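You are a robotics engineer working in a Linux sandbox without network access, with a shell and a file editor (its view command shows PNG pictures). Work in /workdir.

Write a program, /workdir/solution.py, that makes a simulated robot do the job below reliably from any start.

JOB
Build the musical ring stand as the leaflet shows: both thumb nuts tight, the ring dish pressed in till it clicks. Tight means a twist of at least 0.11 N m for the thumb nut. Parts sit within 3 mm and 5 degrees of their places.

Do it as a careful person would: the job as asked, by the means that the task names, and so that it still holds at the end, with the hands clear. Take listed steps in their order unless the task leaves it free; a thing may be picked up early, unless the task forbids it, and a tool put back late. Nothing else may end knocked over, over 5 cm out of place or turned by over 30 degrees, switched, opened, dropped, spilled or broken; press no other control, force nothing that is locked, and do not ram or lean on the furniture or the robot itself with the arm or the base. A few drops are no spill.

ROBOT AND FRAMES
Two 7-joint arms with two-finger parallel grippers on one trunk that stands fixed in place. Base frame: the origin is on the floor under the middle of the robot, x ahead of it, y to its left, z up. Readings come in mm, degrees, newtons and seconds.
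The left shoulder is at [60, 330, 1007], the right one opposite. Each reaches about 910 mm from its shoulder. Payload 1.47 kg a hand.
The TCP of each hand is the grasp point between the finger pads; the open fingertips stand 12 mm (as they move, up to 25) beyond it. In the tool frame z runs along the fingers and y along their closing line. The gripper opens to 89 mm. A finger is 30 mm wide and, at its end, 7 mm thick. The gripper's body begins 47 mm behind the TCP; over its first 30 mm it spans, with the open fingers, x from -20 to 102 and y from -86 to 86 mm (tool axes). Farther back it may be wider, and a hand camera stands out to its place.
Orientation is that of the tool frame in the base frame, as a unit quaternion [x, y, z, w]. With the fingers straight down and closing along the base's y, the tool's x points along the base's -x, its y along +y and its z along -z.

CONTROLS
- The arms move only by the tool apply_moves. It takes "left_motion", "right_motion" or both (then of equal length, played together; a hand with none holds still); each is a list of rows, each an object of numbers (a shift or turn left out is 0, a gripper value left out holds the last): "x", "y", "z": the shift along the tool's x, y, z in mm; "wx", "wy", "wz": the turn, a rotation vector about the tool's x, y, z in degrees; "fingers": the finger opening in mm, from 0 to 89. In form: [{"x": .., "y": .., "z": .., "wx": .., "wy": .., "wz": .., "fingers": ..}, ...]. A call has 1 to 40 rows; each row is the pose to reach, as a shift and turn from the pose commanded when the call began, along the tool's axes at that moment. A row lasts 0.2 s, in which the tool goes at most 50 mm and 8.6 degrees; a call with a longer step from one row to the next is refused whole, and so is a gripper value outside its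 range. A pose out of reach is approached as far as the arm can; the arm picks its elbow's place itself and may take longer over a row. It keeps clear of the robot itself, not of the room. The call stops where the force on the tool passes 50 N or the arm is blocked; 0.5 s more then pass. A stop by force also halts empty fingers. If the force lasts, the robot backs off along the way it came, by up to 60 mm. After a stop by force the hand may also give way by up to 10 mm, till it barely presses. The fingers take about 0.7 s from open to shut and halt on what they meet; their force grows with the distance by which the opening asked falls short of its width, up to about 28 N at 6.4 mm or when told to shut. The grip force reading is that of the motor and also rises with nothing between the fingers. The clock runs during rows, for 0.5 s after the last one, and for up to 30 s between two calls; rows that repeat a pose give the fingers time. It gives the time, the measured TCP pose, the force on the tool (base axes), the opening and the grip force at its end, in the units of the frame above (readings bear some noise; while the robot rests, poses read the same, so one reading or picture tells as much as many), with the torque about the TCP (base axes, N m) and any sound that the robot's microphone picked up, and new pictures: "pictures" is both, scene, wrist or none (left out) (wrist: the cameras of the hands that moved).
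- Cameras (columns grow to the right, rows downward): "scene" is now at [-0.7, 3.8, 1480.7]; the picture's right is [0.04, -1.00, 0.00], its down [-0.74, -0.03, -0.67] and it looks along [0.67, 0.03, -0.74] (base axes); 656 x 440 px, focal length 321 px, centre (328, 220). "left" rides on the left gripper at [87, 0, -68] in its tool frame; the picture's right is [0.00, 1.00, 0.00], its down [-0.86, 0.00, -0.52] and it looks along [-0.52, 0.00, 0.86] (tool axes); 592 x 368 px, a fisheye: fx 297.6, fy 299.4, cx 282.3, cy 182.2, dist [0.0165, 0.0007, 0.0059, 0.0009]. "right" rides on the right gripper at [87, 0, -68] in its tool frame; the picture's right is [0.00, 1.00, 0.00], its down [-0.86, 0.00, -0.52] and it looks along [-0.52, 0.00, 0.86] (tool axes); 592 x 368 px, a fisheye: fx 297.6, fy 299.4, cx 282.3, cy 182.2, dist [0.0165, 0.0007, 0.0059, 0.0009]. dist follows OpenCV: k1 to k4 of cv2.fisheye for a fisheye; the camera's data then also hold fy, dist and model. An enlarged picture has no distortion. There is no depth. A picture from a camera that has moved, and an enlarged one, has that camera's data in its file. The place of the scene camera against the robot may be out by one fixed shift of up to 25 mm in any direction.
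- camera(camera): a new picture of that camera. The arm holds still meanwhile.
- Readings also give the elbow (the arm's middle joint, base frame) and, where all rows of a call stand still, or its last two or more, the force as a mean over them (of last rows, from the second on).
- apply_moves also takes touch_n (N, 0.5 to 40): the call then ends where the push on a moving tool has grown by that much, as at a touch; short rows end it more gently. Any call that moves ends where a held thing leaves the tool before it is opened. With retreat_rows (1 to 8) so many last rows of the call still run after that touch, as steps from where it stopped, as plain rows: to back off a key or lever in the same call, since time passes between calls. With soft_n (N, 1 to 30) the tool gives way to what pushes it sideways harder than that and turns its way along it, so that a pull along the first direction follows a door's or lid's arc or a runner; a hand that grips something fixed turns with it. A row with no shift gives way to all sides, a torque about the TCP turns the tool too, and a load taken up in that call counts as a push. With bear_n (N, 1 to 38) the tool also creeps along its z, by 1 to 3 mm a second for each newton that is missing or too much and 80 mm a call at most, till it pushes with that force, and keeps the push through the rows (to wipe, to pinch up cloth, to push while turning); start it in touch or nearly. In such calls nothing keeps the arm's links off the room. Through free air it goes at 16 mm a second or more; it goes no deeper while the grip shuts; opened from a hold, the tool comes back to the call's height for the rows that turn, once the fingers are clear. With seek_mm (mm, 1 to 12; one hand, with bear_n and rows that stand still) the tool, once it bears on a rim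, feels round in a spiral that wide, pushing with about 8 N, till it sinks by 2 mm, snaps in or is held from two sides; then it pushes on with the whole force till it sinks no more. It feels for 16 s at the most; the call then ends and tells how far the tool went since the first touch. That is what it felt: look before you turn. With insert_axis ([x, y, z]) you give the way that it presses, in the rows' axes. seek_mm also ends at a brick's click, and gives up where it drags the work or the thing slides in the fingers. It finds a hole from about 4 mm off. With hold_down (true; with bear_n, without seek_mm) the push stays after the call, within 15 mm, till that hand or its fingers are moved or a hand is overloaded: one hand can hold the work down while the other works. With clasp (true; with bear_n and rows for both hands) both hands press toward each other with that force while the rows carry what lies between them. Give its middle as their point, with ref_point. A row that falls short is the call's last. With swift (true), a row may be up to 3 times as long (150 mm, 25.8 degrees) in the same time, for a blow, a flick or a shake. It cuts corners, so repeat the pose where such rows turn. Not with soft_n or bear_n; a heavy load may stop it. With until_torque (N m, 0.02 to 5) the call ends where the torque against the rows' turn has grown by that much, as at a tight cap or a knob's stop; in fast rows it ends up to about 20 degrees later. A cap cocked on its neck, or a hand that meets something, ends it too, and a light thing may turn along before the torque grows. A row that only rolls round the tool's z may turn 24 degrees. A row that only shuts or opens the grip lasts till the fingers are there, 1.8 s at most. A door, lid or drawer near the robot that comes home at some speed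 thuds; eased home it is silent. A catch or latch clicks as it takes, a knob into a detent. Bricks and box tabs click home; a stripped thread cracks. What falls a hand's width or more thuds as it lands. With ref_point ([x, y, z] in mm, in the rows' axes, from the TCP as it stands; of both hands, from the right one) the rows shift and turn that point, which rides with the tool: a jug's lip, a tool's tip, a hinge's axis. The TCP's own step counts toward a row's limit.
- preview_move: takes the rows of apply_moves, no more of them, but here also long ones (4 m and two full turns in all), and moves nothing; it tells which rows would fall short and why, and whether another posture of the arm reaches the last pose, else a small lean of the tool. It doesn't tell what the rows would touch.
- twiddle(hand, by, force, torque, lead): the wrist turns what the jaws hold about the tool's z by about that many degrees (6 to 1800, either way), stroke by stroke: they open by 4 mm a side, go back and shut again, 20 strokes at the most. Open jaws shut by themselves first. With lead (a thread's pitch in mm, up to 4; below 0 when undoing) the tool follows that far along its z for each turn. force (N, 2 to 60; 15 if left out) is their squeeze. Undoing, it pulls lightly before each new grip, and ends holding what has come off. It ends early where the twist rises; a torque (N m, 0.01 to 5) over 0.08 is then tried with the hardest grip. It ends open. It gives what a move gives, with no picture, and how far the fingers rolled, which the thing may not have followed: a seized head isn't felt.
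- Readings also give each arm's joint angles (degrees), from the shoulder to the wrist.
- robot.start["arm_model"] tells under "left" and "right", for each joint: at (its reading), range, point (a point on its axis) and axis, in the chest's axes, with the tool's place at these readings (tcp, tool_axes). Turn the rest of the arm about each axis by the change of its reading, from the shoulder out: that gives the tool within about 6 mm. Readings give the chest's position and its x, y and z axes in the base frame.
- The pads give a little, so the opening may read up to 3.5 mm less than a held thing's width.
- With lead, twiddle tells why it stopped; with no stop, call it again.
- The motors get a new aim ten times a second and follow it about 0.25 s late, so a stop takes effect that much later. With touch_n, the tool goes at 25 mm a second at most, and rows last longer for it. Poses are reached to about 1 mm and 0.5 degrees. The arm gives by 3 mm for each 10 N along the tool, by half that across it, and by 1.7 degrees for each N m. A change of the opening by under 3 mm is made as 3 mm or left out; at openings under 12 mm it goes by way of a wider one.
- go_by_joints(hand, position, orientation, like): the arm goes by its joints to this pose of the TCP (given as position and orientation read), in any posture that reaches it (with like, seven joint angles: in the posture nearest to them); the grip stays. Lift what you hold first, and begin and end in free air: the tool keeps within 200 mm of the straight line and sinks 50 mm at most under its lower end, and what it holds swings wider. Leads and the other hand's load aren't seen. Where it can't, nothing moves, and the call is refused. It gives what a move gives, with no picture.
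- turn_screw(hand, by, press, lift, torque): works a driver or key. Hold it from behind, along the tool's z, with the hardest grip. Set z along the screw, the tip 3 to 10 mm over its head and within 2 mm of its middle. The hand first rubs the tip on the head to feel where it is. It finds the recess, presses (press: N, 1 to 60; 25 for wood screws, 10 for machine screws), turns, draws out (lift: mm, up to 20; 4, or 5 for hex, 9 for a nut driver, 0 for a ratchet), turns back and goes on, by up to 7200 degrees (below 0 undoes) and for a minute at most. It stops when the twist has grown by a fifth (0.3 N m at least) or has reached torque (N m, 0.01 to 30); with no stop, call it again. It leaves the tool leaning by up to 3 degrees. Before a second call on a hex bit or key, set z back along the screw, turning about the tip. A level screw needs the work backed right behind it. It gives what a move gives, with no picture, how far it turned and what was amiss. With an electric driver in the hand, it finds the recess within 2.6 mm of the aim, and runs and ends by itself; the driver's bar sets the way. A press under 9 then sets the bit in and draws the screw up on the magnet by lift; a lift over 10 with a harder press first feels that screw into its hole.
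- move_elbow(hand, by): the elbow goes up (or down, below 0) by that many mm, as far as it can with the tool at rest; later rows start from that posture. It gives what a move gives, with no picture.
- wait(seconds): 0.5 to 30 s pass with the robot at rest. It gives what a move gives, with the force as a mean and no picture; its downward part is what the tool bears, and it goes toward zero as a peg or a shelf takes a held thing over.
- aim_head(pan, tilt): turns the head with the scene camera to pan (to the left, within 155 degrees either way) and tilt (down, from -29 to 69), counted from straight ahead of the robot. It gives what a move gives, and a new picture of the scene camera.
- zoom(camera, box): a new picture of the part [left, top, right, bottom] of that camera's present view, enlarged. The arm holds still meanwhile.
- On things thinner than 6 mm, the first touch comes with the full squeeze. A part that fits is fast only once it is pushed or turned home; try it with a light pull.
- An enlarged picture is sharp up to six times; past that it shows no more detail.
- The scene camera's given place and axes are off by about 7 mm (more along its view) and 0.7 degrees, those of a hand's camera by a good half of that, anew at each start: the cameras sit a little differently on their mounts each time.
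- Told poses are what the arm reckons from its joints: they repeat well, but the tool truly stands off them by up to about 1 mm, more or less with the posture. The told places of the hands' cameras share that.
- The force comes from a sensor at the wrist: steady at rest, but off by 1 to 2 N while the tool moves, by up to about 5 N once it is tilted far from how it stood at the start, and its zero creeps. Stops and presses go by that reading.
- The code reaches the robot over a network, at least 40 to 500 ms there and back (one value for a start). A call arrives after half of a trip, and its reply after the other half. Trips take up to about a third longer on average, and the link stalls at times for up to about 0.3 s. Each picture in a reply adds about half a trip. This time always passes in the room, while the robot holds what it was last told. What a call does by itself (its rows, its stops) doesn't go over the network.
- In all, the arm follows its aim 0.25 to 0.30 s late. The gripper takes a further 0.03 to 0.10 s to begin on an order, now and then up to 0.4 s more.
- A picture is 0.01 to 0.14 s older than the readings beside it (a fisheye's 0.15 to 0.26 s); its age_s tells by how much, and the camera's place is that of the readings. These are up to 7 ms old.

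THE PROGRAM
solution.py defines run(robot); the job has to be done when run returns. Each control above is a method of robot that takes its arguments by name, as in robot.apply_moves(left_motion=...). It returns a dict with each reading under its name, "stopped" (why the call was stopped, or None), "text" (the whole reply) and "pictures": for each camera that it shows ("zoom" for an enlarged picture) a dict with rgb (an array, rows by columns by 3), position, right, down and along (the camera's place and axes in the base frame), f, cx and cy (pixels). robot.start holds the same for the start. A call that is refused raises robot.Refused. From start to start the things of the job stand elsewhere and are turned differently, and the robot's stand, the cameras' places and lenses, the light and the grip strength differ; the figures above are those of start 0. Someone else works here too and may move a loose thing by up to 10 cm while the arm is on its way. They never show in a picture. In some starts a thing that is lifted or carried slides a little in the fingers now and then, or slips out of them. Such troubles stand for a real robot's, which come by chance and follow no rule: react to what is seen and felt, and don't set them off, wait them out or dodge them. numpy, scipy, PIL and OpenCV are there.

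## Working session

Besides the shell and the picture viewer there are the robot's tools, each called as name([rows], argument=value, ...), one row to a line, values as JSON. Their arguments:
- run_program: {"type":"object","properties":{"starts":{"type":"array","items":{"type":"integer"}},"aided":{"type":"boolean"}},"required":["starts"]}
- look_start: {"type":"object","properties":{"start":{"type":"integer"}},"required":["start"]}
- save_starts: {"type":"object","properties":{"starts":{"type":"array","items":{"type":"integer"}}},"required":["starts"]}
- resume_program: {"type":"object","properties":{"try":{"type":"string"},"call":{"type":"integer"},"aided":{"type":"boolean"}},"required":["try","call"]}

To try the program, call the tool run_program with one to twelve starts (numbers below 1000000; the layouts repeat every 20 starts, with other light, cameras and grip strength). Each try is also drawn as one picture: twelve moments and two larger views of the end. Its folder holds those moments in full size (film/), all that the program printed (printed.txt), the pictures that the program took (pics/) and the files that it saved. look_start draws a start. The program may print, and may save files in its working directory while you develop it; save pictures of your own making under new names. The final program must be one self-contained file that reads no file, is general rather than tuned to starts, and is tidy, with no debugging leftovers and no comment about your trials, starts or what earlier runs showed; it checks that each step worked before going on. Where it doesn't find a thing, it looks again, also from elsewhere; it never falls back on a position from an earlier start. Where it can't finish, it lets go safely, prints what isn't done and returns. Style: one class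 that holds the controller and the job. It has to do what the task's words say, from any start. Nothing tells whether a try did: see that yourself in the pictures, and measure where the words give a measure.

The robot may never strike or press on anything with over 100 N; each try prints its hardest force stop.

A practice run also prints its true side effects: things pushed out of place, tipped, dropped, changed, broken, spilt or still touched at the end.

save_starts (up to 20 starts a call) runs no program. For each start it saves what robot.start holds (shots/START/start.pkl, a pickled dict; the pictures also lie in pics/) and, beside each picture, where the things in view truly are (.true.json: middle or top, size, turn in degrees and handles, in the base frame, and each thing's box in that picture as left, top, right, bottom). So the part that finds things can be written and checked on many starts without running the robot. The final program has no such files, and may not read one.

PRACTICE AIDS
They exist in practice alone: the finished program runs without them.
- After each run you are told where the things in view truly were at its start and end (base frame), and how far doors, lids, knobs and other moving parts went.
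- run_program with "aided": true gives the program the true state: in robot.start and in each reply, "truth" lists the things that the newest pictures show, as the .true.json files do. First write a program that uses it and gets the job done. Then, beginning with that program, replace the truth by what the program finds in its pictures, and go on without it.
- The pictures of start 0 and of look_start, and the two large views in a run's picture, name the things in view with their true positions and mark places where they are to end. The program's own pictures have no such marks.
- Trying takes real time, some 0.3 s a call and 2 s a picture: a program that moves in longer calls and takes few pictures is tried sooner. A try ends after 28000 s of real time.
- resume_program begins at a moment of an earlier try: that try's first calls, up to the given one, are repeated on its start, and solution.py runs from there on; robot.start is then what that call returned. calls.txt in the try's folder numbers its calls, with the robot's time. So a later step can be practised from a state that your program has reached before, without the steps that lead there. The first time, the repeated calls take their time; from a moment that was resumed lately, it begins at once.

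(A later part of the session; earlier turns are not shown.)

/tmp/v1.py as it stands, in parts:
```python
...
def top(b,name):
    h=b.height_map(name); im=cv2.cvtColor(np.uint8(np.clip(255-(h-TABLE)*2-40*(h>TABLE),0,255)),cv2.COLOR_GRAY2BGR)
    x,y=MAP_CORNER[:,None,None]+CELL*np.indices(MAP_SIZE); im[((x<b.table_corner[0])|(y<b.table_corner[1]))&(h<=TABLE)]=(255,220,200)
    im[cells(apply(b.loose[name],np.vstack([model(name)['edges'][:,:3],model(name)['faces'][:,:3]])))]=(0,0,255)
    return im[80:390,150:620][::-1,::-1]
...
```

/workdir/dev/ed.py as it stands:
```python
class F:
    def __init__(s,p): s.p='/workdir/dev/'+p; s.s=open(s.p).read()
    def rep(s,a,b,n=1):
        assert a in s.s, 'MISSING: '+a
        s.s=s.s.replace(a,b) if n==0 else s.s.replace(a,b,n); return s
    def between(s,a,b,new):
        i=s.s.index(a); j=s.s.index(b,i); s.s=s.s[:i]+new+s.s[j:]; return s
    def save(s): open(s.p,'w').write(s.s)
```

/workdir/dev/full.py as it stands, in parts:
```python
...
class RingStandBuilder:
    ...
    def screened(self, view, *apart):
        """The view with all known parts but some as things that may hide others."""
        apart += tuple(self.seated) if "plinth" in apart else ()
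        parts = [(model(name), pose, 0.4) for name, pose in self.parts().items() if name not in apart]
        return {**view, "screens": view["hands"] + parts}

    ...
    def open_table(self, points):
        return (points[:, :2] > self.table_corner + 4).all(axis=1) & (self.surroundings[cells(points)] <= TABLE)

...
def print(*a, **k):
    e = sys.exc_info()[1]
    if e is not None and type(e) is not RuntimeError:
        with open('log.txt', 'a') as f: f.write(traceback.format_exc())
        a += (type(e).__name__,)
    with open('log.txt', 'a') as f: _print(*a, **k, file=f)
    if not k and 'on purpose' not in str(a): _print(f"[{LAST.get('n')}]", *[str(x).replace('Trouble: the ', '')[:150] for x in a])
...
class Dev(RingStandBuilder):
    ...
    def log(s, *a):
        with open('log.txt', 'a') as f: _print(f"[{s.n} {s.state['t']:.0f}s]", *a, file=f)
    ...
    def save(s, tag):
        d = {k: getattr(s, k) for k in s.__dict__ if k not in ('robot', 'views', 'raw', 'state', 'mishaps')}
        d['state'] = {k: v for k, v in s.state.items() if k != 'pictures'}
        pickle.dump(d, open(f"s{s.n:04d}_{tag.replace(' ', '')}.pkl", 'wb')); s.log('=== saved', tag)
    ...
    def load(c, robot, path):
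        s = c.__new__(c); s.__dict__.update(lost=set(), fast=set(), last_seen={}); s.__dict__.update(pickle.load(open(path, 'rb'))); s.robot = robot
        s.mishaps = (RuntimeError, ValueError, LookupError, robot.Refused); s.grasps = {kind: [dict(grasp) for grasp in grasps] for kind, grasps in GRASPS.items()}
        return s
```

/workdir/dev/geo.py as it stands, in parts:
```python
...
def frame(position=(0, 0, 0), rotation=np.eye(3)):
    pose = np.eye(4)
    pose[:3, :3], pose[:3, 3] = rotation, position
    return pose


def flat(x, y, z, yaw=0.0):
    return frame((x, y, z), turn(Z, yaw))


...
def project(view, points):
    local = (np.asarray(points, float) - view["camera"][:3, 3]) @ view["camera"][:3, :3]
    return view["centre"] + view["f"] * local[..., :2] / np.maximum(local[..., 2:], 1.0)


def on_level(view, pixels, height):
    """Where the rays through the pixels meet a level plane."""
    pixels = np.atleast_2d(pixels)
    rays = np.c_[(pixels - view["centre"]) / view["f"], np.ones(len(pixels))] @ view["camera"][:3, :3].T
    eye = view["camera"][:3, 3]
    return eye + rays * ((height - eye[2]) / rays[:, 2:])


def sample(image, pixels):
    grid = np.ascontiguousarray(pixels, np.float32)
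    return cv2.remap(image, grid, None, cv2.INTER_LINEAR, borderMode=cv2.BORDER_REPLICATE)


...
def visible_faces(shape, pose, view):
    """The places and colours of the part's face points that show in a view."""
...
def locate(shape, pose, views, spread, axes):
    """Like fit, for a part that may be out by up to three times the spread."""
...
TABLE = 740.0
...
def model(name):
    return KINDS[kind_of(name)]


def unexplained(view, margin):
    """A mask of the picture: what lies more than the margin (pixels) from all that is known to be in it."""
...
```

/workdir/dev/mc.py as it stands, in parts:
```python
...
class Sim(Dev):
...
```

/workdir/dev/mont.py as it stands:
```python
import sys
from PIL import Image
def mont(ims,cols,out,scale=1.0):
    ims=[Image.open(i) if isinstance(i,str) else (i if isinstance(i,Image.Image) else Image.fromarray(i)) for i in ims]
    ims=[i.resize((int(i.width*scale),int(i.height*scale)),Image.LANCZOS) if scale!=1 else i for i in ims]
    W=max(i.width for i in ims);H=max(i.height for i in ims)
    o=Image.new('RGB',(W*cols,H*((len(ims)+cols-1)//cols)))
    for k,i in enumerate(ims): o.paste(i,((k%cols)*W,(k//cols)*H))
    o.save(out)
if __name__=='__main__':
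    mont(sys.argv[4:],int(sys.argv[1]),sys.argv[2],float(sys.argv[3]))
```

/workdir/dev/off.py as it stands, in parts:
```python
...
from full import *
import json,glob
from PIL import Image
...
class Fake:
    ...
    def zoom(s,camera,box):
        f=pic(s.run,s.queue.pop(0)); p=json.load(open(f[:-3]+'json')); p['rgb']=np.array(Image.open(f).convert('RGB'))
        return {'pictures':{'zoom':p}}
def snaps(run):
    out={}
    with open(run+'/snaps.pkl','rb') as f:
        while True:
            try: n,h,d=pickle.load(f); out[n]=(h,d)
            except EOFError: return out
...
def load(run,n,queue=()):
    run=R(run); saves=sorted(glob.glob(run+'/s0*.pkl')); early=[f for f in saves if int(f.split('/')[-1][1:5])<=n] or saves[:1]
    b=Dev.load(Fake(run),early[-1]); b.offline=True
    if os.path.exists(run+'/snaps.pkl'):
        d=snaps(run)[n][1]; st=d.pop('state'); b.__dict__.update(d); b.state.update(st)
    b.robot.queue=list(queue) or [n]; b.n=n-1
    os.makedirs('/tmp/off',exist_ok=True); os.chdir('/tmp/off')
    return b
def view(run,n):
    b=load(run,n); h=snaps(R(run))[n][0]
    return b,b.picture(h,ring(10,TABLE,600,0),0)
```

View /tmp/m.png

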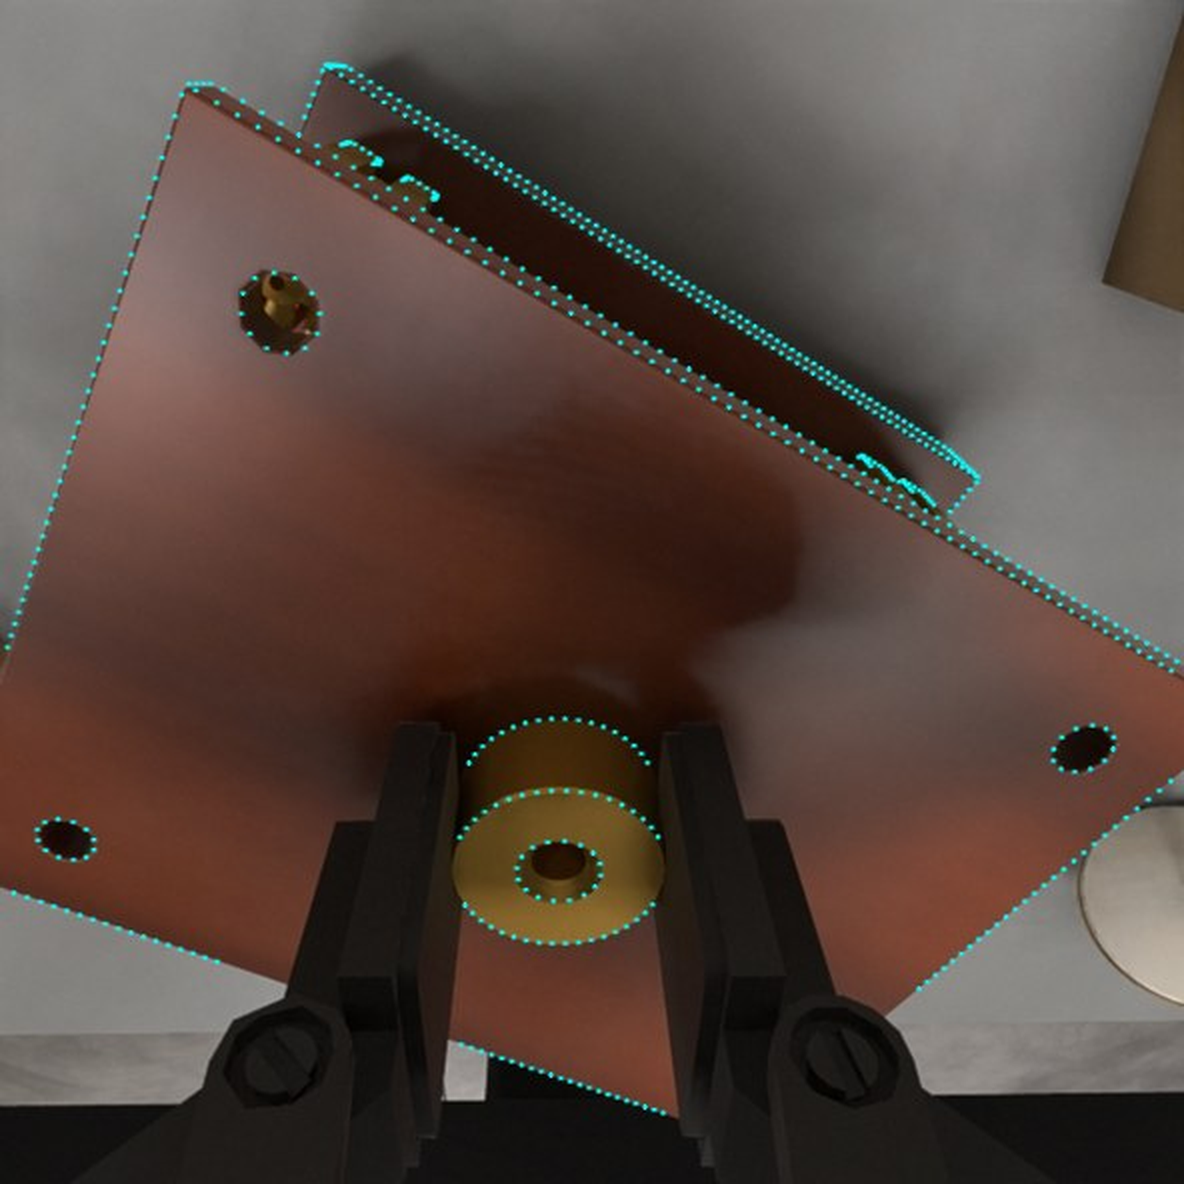

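```bash
cd /workdir; cat /tmp/v1.py | head -30; cat dev/mc.py | head -60; tail -12 runs/029_start105/log.txt | cut -c1-260; sed -n 3,22p runs/029_start107/log.txt | cut -c1-330
```

```text
import sys; sys.path.insert(0,'/workdir/dev')
from mc import *
def top(b,name):
    h=b.height_map(name); im=cv2.cvtColor(np.uint8(np.clip(255-(h-TABLE)*2-40*(h>TABLE),0,255)),cv2.COLOR_GRAY2BGR)
    x,y=MAP_CORNER[:,None,None]+CELL*np.indices(MAP_SIZE); im[((x<b.table_corner[0])|(y<b.table_corner[1]))&(h<=TABLE)]=(255,220,200)
    im[cells(apply(b.loose[name],np.vstack([model(name)['edges'][:,:3],model(name)['faces'][:,:3]])))]=(0,0,255)
    return im[80:390,150:620][::-1,::-1]
if __name__=='__main__':
    ims=[]
    for name,run,ri,p,yaw in [('pillar 3','025_start3',0,(658,-175),94),('pillar 3','023_start17',0,(551,-166),-38),('pillar 3','025_start3',0,(586,-102),164),('pillar 3','023_start17',0,(522,-48),28),('short pane 2','025_start3',0,(588,72),-171),('dish','025_start5',1,(663,-69),-149-180),('dish','025_start8',1,(627,54),-72),('movement','025_start7',0,(839,-139),152),('dish','025_start5',1,(663,-69),-149)]:
        b=state(run,name); b.loose[name]=flat(*p,0,yaw)@model(name)['rests'][ri][0]; ims.append(top(b,name))
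    cv2.imwrite('/tmp/m.png',np.vstack([np.hstack(ims[i:i+3]) for i in (0,3,6)]))
"""planning monte carlo: python3 mc.py seed count kinds..."""
import sys; sys.path.insert(0,'/workdir/dev')
from off import *
class Sim(Dev):
    def log(s,*a): pass
    def take(s,name,hand,grasp):
        o=s.loose.pop(name); s.held={"name":name,"hand":hand,"width":grasp["width"],"pose":inv(grasp['pose']),"contact":grasp["contact"],"origin":o,"grasp":grasp}
        s.aim[hand]=o@grasp['pose']; s.steps.append(name[:3]+hand[0]); return True
    def set_down(s,pose,outcome=None):
        s.loose[s.held['name']]=pose if outcome is None else outcome; s.held=None
    def park(s,h): raise StopIteration
def state(run,name):
    f=sorted(glob.glob(R(run)+'/s0*_plinth.pkl'))[0]; b=Sim.load(Fake(run),f); b.steps=[]
    for n in ORDER[:ORDER.index(name)]:
        seat=b.open_seats(n)[0]; b.seated[n]=raised(seat,-THREAD*('nut' in n)); b.loose.pop(n,None)
    return b
RUNS=[os.path.dirname(f) for f in sorted(glob.glob('/workdir/runs/02[3-9]*/s0*_plinth.pkl')+glob.glob('/workdir/runs/03*/s0*_plinth.pkl'))]
RUNS=list({int(r.split('start')[1])%20:r for r in RUNS}.values())
def attempt(b,name):
    try: b.put_in(name)
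    except StopIteration: return True
    except RuntimeError as e: return False
if __name__=='__main__':
    rng=np.random.default_rng(int(sys.argv[1]))
    for name in sys.argv[3:]:
        res=[]
        for i in range(int(sys.argv[2])):
            run=RUNS[rng.integers(len(RUNS))]; b=state(run,name); k=model(name); o=apply(b.loose[name],k['middle'])
            for _ in range(200):
                ri=rng.integers(len(k['rests'])); u=rng.random()*(rng.random()<0.7)
                p=o+(b.loose['plinth'][:3,3]-o)*u+rng.normal(size=3)*40
                P=flat(p[0],p[1],0,rng.uniform(0,360))@k['rests'][ri][0]
                if headroom(widened(b.height_map(name),3),P[None],surface(k))[0]>-0.5 and (p[:2]>b.table_corner+15).all(): break
            b.loose[name]=P; t0=time.time(); ok=attempt(b,name); res.append(ok)
            if not ok: _print=__builtins__.print; _print('  FAIL',name,run[-11:],'rest',ri,p[:2].round(),round(heading(P)),b.steps,round(time.time()-t0),flush=True)
        __builtins__.print(name,sum(res),'/',len(res),flush=True)
[943 2969s] === saved predish
[943 2969s] route dish None
Trouble: found no way to handle the dish.
[955 3029s] survey 78s [] [ 464. -416.] {'plinth': [542.0, -2.0], 'pane holder': [594.0, 222.0], 'pillar holder': [732.0, -257.0], 'dish': [836.0, -117.0]}
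[955 3029s] === saved predish
[955 3029s] route dish None
Trouble: found no way to handle the dish.
[967 3089s] survey 37s [] [ 464. -416.] {'plinth': [542.0, -2.0], 'pane holder': [594.0, 223.0], 'pillar holder': [733.0, -257.0], 'dish': [835.0, -118.0]}
[967 3089s] === saved predish
[967 3089s] route dish None
Trouble: found no way to handle the dish.
Giving up: too many mishaps. Not done: dish.
[27 55s] survey 50s [] [ 464. -468.] {'plinth': [592.0, -171.0], 'cover': [769.0, 77.0], 'pane holder': [584.0, 162.0], 'pillar holder': [753.0, -240.0], 'movement': [840.0, -185.0], 'nut 1': [599.0, -26.0], 'nut 2': [583.0, -361.0], 'dish': [705.0, -385.0]}
[27 55s] route nut 1 right pick [577. -12. 769. 147. -28.] place [692. -56. 770.  -0.  50.] w 21.1 True 61.8s
[30 94s]   look nut 1 True 0.79 [2.71 1.43]
[34 102s]   grip 21.2 27.9 [0.0, 0.3, 0.3] [-0.32  0.33  0.52]
[38 113s]   gauge nut 1 1 share 0.90 mono inhand [-0.59  0.03  0.87  0.03  0.17  0.14]
[41 119s]   lower -1.3 [0.0, 0.0, 0.4]
[45 124s]   look nut 1 True 0.85 [0.6 0. ]
[45 124s] route plinth right pick [ 592. -171.  779. -119.    0.] place [556. -30. 779. -89.   0.] w 79 True 1.8s
[48 133s]   look plinth True 0.82 [1.4  0.24]
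[52 141s]   grip 78.5 27.3 [-1.3, 0.1, 1.5] [-0.81  0.27  0.31]
[55 146s]   gauge plinth 1 share 0.87 mono inhand [ 0.49 -0.04  0.04  0.08  0.58 -0.24]
[58 153s]   lower -0.5 [-0.1, -0.2, -2.0]
[62 157s]   look plinth True 0.79 [0.56 0.05]
[62 157s] route movement None
Trouble: found no way to handle the movement.
[74 192s] survey 51s [] [ 464. -468.] {'plinth': [556.0, -29.0], 'cover': [769.0, 77.0], 'pane holder': [584.0, 162.0], 'pillar holder': [752.0, -240.0], 'movement': [839.0, -184.0], 'nut 1': [710.0, -55.0], 'nut 2': [583.0, -361.0], 'dish': [705.0, -384.0]}
[74 192s] route movement right pick [ 856. -180.  769.   15.   23.] place [ 558. -162.  769.   90.   22.] w 47 False 6.4s
[76 197s]   look movement True 0.81 [1.01 0.01]
[80 206s]   grip 47.9 28.0 [0.1, 0.3, -0.2] [-0.27  0.07  0.62]
[84 216s]   gauge movement 1 share 0.74 mono inhand [-0.79  0.12  0.24  0.41 -0.64  0.11]
```

```bash
cd /workdir; cat > /tmp/t3.py <<'E'
exec(open('/tmp/v1.py').read().split("if __name__")[0])
b=Sim.load(Fake(R('029_start105')),R('029_start105')+'/s0955_predish.pkl')
a=top(b,'dish')
b2=Sim.load(Fake(R('029_start107')),sorted(glob.glob(R('029_start107')+'/s0*.pkl'))[0]); b2.loose['movement']=flat(840,-185,TABLE,100); b2.seated={}
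cv2.imwrite('/tmp/a.png',cv2.resize(np.hstack([a,top(b2,'movement')]),None,fx=2,fy=2,interpolation=0))
from PIL import Image
W=Image.new('RGB',(1900,1600)); W.paste(Image.open('/tmp/a.png'),(0,0))
for k,f in enumerate(['029_start104/o0027_survey.jpg','029_start107/o0027_survey.jpg']):
    try: W.paste(Image.open('/workdir/runs/'+f).resize((1900,475)),(0,630+480*k))
    except Exception as e:
        ims=[Image.open(p).resize((475,475)) for p in sorted(glob.glob('/workdir/runs/029_start104/pics/*zoom.png'))[6:10]]
        for j,i in enumerate(ims): W.paste(i,(475*j,630+480*k))
W.save('/tmp/m.png')
E
python3 /tmp/t3.py
```

```text
(no output)
```

View /tmp/m.png

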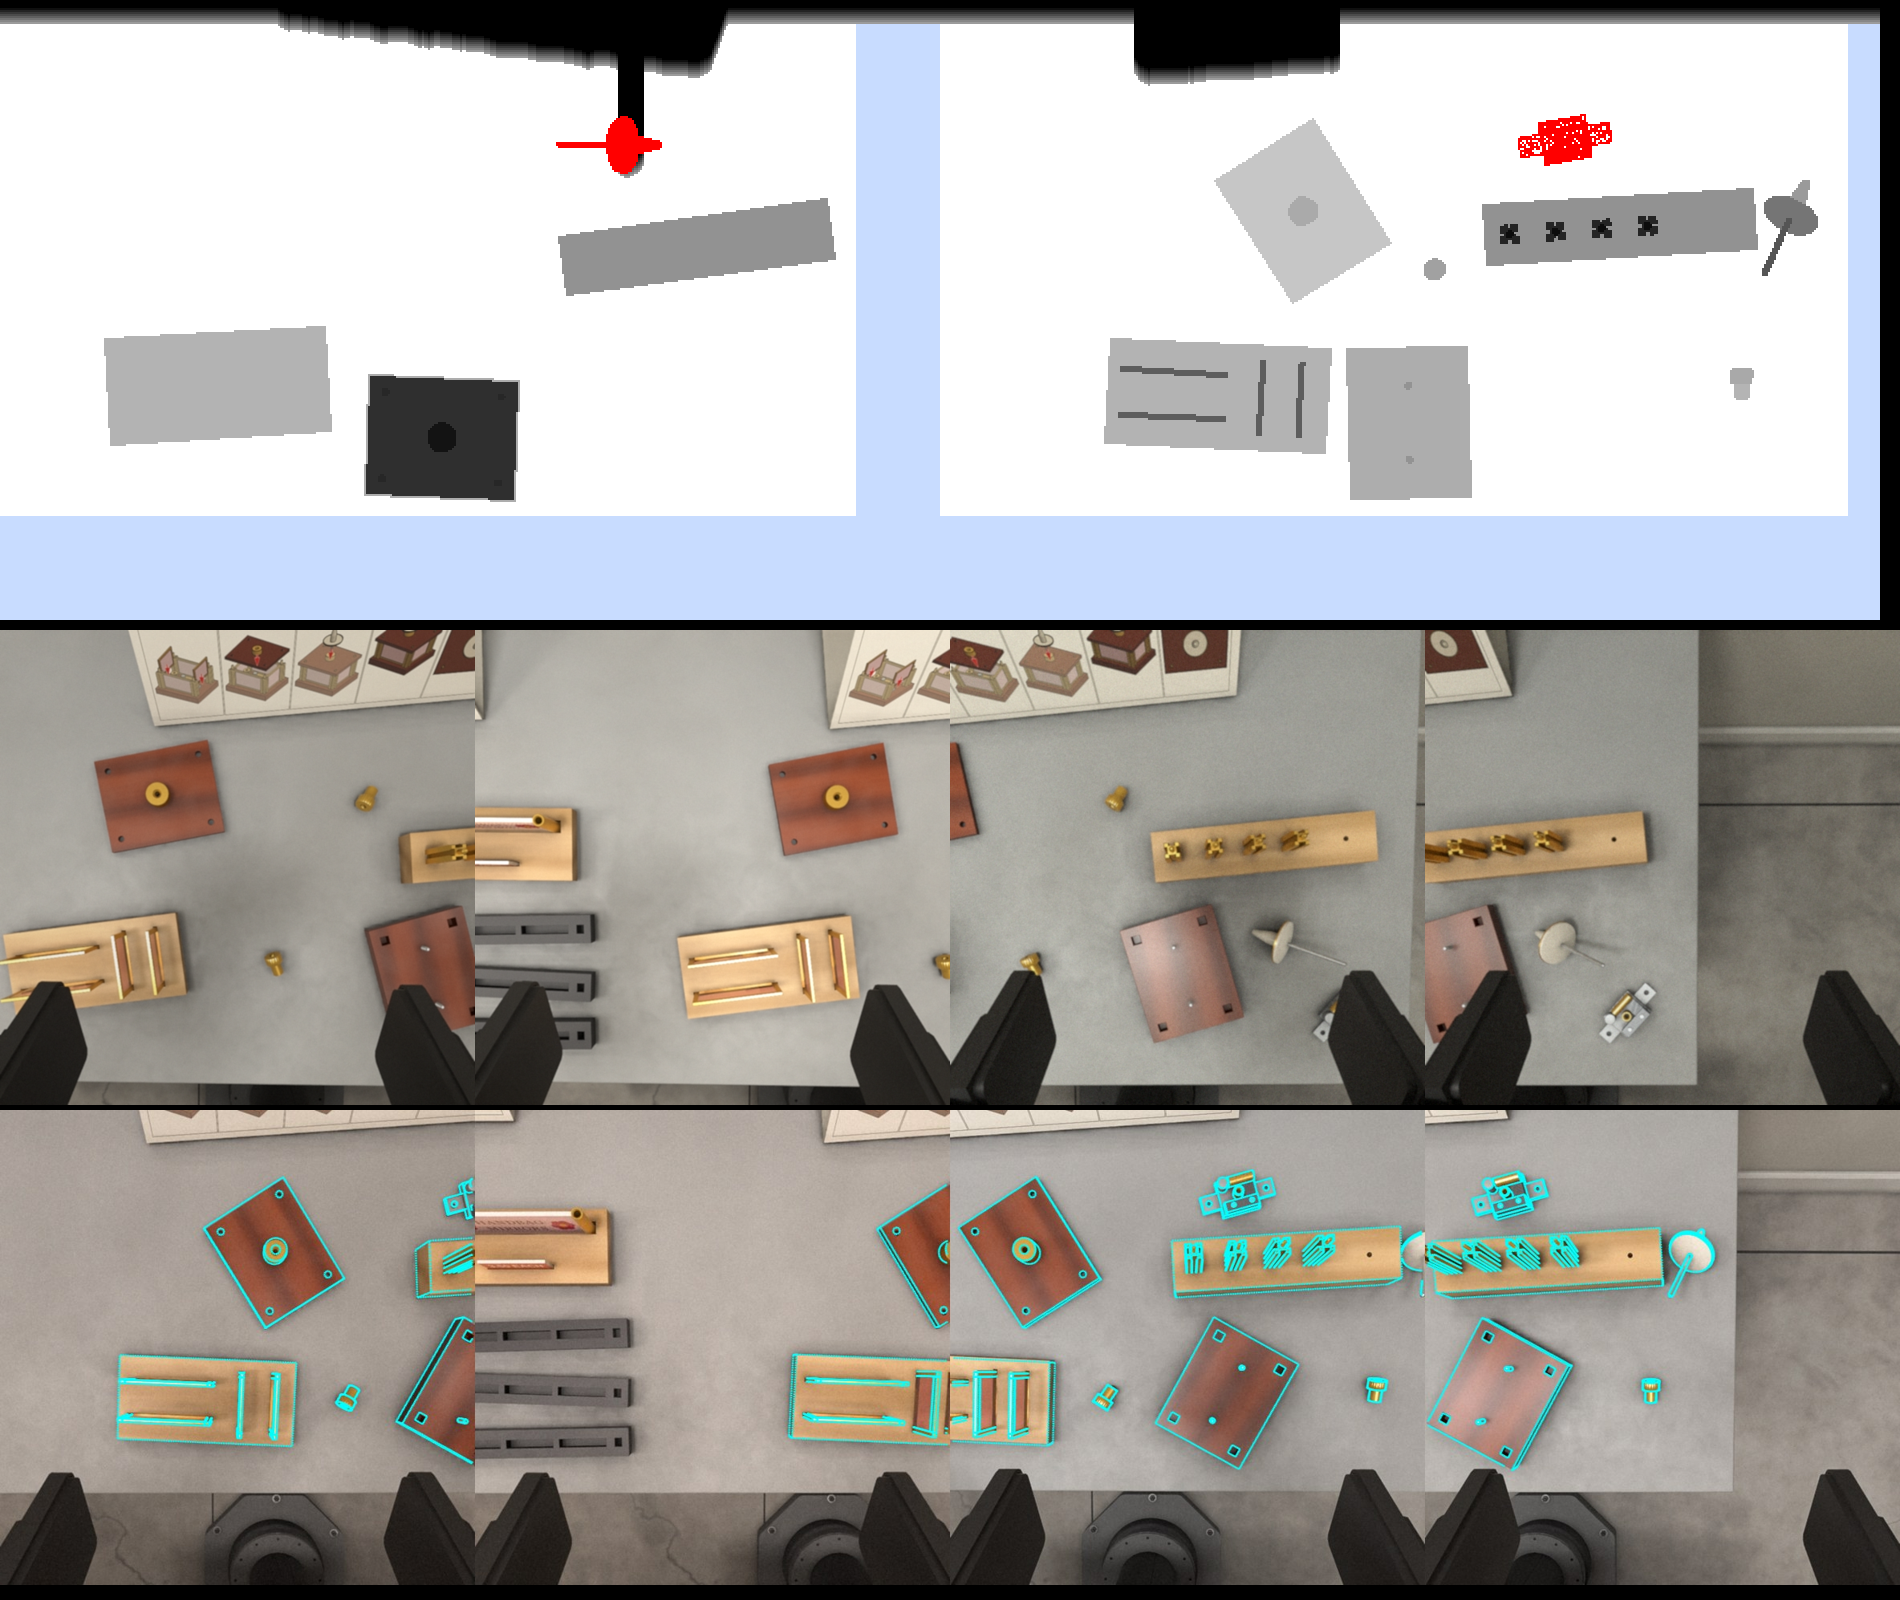

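```bash
cd /workdir; for r in 103 105; do grep -B4 -A9 "slipped" runs/029_start$r/log.txt | grep -v truth | cut -c1-200; echo; done; for r in 101 105 108; do grep -B3 -A4 "did not come" runs/029_start$r/log.txt | grep -v truth| cut -c1-200; echo; done; grep -B5 -A3 "is not where" runs/029_start107/log.txt | grep -v truth| cut -c1-200
```

```text
[237 547s] route nut 2 right pick [ 602. -296.  785.  -36.    0.] place [495.  -3. 815. -31.   0.] w 21.1 True 0.9s
[239 560s]   look nut 2 True 0.84 [0.66 0.  ]
[243 566s]   grip 21.2 27.6 [0.6, -0.2, 0.7] [ 0.31 -0.49  0.48]
[245 570s]   apply_moves right {'stopped': 'stopped in row 6 (right hand): the held thing left the tool; the comma'} F [0.5, -0.2, 0.5] T [0.06, 0.07, 0.01] w 0.0
Trouble: the nut 2 slipped out of the fingers.
[265 656s] hunt nut 2 [ 558. -186.] True 1.11 [ 581. -237.  752.] [-0.02  0.    1.  ]  48s
[265 656s] survey 98s [] [ 414. -416.] {'plinth': [532.0, -4.0], 'cover': [760.0, 216.0], 'pane holder': [577.0, 207.0], 'pillar holder': [712.0, -249.0], 'dish': [546.0, -233.0], 'nut 2': [581.0, -23
[265 656s] route nut 2 right pick [ 581. -237.  785.  -14.    0.] place [495.  -3. 814. -31.   0.] w 21.1 True 0.8s
[267 670s]   look nut 2 False 0.74 [0. 0.]
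Trouble: the nut 2 is not where it was.
[288 760s] hunt nut 2 [ 591. -219.] True 1.06 [ 581. -236.  751.] [ 0.02 -0.01  1.  ]  10s
[288 760s] survey 67s [] [ 414. -416.] {'plinth': [532.0, -3.0], 'cover': [761.0, 216.0], 'pane holder': [578.0, 208.0], 'pillar holder': [712.0, -249.0], 'dish': [546.0, -234.0], 'nut 2': [581.0, -23

[728 2123s] route short pane 1 left pick [600. 141. 808.   3.   0.] place [544.  57. 821.  -3.   0.] w 4 True 0.5s
[731 2134s]   look short pane 1 True 0.95 [0.49 0.61]
[735 2141s]   grip 4.1 25.6 [-0.5, -0.1, -0.1] [-0.21 -0.34 -0.58]
[736 2143s]   apply_moves left {'stopped': 'stopped in row 4 (left hand): the held thing left the tool; the comman'} F [-0.7, 0.0, -0.3] T [-0.06, -0.11, -0.03] w 0.0
Trouble: the short pane 1 slipped out of the fingers.
[757 2226s] hunt short pane 1 [585. 154.] True 0.77 [601. 142. 769.] [ 0.08 -0.05  1.  ]  7s
[757 2226s] survey 90s [] [ 464. -416.] {'plinth': [542.0, -2.0], 'cover': [805.0, 217.0], 'pane holder': [595.0, 223.0], 'pillar holder': [732.0, -257.0], 'dish': [835.0, -117.0]}
[757 2226s] route short pane 1 left pick [598. 143. 802.   1.   4.] place [544.  56. 822.  -2.   0.] w 4 True 1.0s
[759 2244s]   look short pane 1 True 0.66 [3.85 3.28]
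[763 2251s]   grip 4.1 25.5 [-0.8, -0.4, 0.1] [ 0.71  0.16 -0.44]
[767 2256s]   gauge short pane 1 2 share 0.70 plinth 0.74 [ 2.38 -0.71 -0.62 -0.07] inhand [ 3.95  0.11 -5.26 -0.28 -4.22 -0.19]
[770 2261s]   gauge short pane 1 2 share 0.71 plinth 0.76 [ 1.98 -0.45 -0.53 -0.07] inhand [ 0.18  0.46  0.98  0.07 -0.47 -0.86]
[773 2274s]   lower 0.2 [-1.6, 0.2, 3.3]

[84 189s] route nut 1 left pick [ 608.   63.  785. -120.    0.] place [497. 102. 814.  31.   0.] w 21.1 True 121.7s
[90 210s]   look nut 1 True 0.82 [0.52 0.  ]
[94 217s]   grip 0.0 22.8 [-0.3, 0.0, -0.2] [ 0.57  0.63 -0.21]
Trouble: the nut 1 did not come between the fingers.
[118 307s] hunt nut 1 [592.  75.] True 1.14 [708. 100. 746.] [-0.99  0.    0.16]  7s
[118 307s] survey 51s [] [ 364. -316.] {'plinth': [461.0, 102.0], 'cover': [706.0, 374.0], 'pane holder': [481.0, 330.0], 'pillar holder': [640.0, -146.0], 'nut 2': [504.0, -4.0], 'dish': [679.0, 90.0
[118 307s] route nut 1 left pick [709. 111. 767.  85.   0.] place [625. 138. 767.  -0.   0.] w 30.09382240107615 False 21.9s

[799 2350s] route cover left pick [807. 217. 777. -10.  15.] place [545.  -2. 853.  -3.  15.] w 27.6 True 0.9s
[801 2375s]   look cover True 0.96 [1.2  0.02]
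[805 2382s]   grip 0.0 22.6 [-0.6, -0.3, 0.0] [ 0.89 -0.49  0.59]
Trouble: the cover did not come between the fingers.
[820 2412s]   detect plinth False 
[830 2474s] hunt plinth [527.  11.] True 0.97 [541.  -2. 759.] [-0.  0.  1.]  18s
[838 2513s] hunt cover [789. 229.] True 1.33 [846. 146. 748.] [-0.01 -0.    1.  ]  11s

[105 265s] route nut 1 left pick [664. 504. 785. 120.   0.] place [547.  65. 814.  28.   0.] w 21.1 True 1.7s
[109 279s]   look nut 1 True 0.83 [1.57 0.  ]
[113 286s]   grip 0.0 22.8 [0.7, -0.2, -0.7] [ 0.06  0.12 -0.74]
Trouble: the nut 1 did not come between the fingers.
[140 364s] hunt nut 1 [647. 518.] True 1.07 [613. 457. 751.] [-0.02 -0.03  1.  ]  7s
[140 364s] survey 20s [] [ 414. -316.] {'plinth': [509.0, 66.0], 'cover': [757.0, 310.0], 'pane holder': [533.0, 320.0], 'pillar holder': [710.0, -156.0], 'nut 2': [717.0, 439.0], 'dish': [769.0, 85.0
[140 364s] route nut 1 left pick [613. 457. 785. 107.   0.] place [546.  64. 814.  28.   0.] w 21.1 True 1.1s

[108 266s]   lower -0.1 [-0.8, -0.7, 2.7]
[113 272s]   inspect movement 0.77 [ 0.42  0.18  0.17 -0.11  0.05 -0.28]
[113 272s] === saved movement
[113 272s] route nut 1 right pick [710. -55. 785. -90.   0.] place [594. -28. 814. -29.   0.] w 21.1 True 2.7s
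[115 284s]   look nut 1 False 0.77 [0. 0.]
Trouble: the nut 1 is not where it was.
[118 289s]   short right [710.06 -55.35 940.  ] [708.8 -57.  920. ] [20.11  0.37] [23.9, 69.5, -8.1, 15.7, 7.4, 94.8, 111.4] None
[138 383s] hunt nut 1 [695. -43.] False 0.19 [774.  83. 755.] [-0.61  0.43 -0.66]  8s
--
[141 424s]   look nut 1 True 0.75 [1.04 1.22]
[145 432s]   grip 21.2 28.3 [-0.1, -0.3, -0.1] [ 1.28 -0.16  1.  ]
[149 443s]   gauge nut 1 1 share 0.85 mono inhand [-3.09 -0.03  0.99 -0.11 -0.47  0.23]
[152 450s]   lower -2.2 [0.3, -0.2, 1.1]
[156 456s]   look nut 1 False 0.81 [0. 0.]
Trouble: the nut 1 is not where it was.
```

```bash
cd /workdir/dev
python3 - <<'E'
from ed import F
f=F('off.py')
f.rep("def snaps(run):","@functools.lru_cache(4)\ndef snaps(run):")
f.rep("d=snaps(run)[n][1]; st=d.pop('state')","d=copy.deepcopy(snaps(run)[n][1]); st=d.pop('state')")
f.rep("import json,glob","import json,glob,copy,re,builtins\nP=builtins.print")
f.save()
E
cat > /tmp/t4.py <<'E'
import sys; sys.path.insert(0,'/workdir/dev')
from off import *
rows=[]; rng=np.random.default_rng(0)
runs=[r for r in sorted(glob.glob('/workdir/runs/02[5-9]*')) if os.path.exists(r+'/calls.txt') and os.path.exists(r+'/snaps.pkl') and glob.glob(r+'/s0*.pkl')]
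for ri,run in enumerate(runs):
    ns=[int(m.group(1)) for m in re.finditer(r'\[(\d+) \d+s\]\s+look (?!plinth)[a-z 0-9]+ (?:True|False) 0.[7-9]',open(run+'/log.txt').read())]
    names=[m.group(1) for m in re.finditer(r'\[\d+ \d+s\]\s+look (?!plinth)([a-z 0-9]+) (?:True|False) 0.[7-9]',open(run+'/log.txt').read())]
    for n,name in list(zip(ns,names))[:22]:
        try: b,v=view(run,n)
        except Exception as e: continue
        if name not in b.loose: continue
        k=model(name); vs=b.screened(v,name)
        pose,sh=locate(k,b.loose[name],[vs],(1.9,1.9,0.5,1,1,1.9),b.loose[name]@frame(k['middle']))
        if sh<0.65: continue
        img=cv2.GaussianBlur(v['rgb'].astype(np.float32),(0,0),0.8)/b.whites[v['hand']]
        for nm,ps in [(name,pose)]+[(o,p) for o,p in b.loose.items() if 'holder' in o or o=='plinth']:
            sp,col=visible_faces(model(nm),ps,b.screened(v,nm))
            if len(sp):
                px=project(v,sp); c=sample(img,px[None])[0]
                rows+=[(ri,cc,*x) for cc,x in zip(col,c)][:60]
        px=rng.uniform(0,1,(60,2))*v['image'].shape[1::-1]; m=unexplained(b.screened(v),15)
        ok=m[px[:,1].astype(int),px[:,0].astype(int)]&b.open_table(on_level(v,px,TABLE))
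        rows+=[(ri,6,*x) for x in sample(img,px[None])[0][ok]]
np.save('/tmp/cols.npy',np.array(rows)); P(len(rows),[r[-8:] for r in runs])
E
time python3 /tmp/t4.py; python3 -c "import matplotlib; print(matplotlib.__version__)"
```

```text
43428 ['5_start0', '_start10', '5_start3', '5_start5', '5_start7', '5_start8', '_start18', '8_start1', '_start17', '8_start2', '8_start4', '8_start7', '8_start9', 'start101', 'start102', 'start103', 'start105', 'start106', 'start108', 'start109']
real	0m51.538s
user	0m49.578s
sys	0m0.820s
Traceback (most recent call last):
  File "<string>", line 1, in <module>
    import matplotlib; print(matplotlib.__version__)
    ^^^^^^^^^^^^^^^^^
ModuleNotFoundError: No module named 'matplotlib'
```

```bash
cd /workdir/dev; cat > /tmp/t5.py <<'E'
import numpy as np, cv2
a=np.load('/tmp/cols.npy'); r,g,b=a[:,2:].T
w=(r-b)/(r+0.04); 
ims=[]
for c,nm in [(0,'RED'),(1,'BRASS'),(2,'WOOD'),(3,'GREY'),(4,'WHITE'),(6,'TABLE')]:
    col=[]
    for ys,lo,hi in (((r-g)/(r+0.04),-0.1,0.7),(g,0,2.5)):
        im=np.full((400,310,3),255,np.uint8); m=a[:,1]==c
        for t in np.arange(-0.2,1.01,0.2): x=int((t+0.2)/1.2*300); cv2.line(im,(x,0),(x,400),(200,200,200)); cv2.putText(im,f'{t:.1f}',(x,395),0,0.35,(0,0,0))
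        for t in np.arange(0,hi,0.1 if hi<1 else 0.5): y=int(399-(t-lo)/(hi-lo)*399); cv2.line(im,(0,y),(310,y),(200,200,200)); cv2.putText(im,f'{t:.1f}',(0,y),0,0.35,(0,0,0))
        for x,y,ri in zip(w[m],ys[m],a[m,0]):
            cc=cv2.applyColorMap(np.uint8([[ri*12]]),cv2.COLORMAP_JET)[0,0].tolist()
            cv2.circle(im,(int((x+0.2)/1.2*300),int(399-(y-lo)/(hi-lo)*399)),0,cc)
        cv2.putText(im,nm,(100,20),0,0.6,(0,0,0)); col.append(im)
    ims.append(np.vstack(col))
cv2.imwrite('/tmp/m.png',np.hstack(ims))
E
python3 /tmp/t5.py
```

```text
(no output)
```

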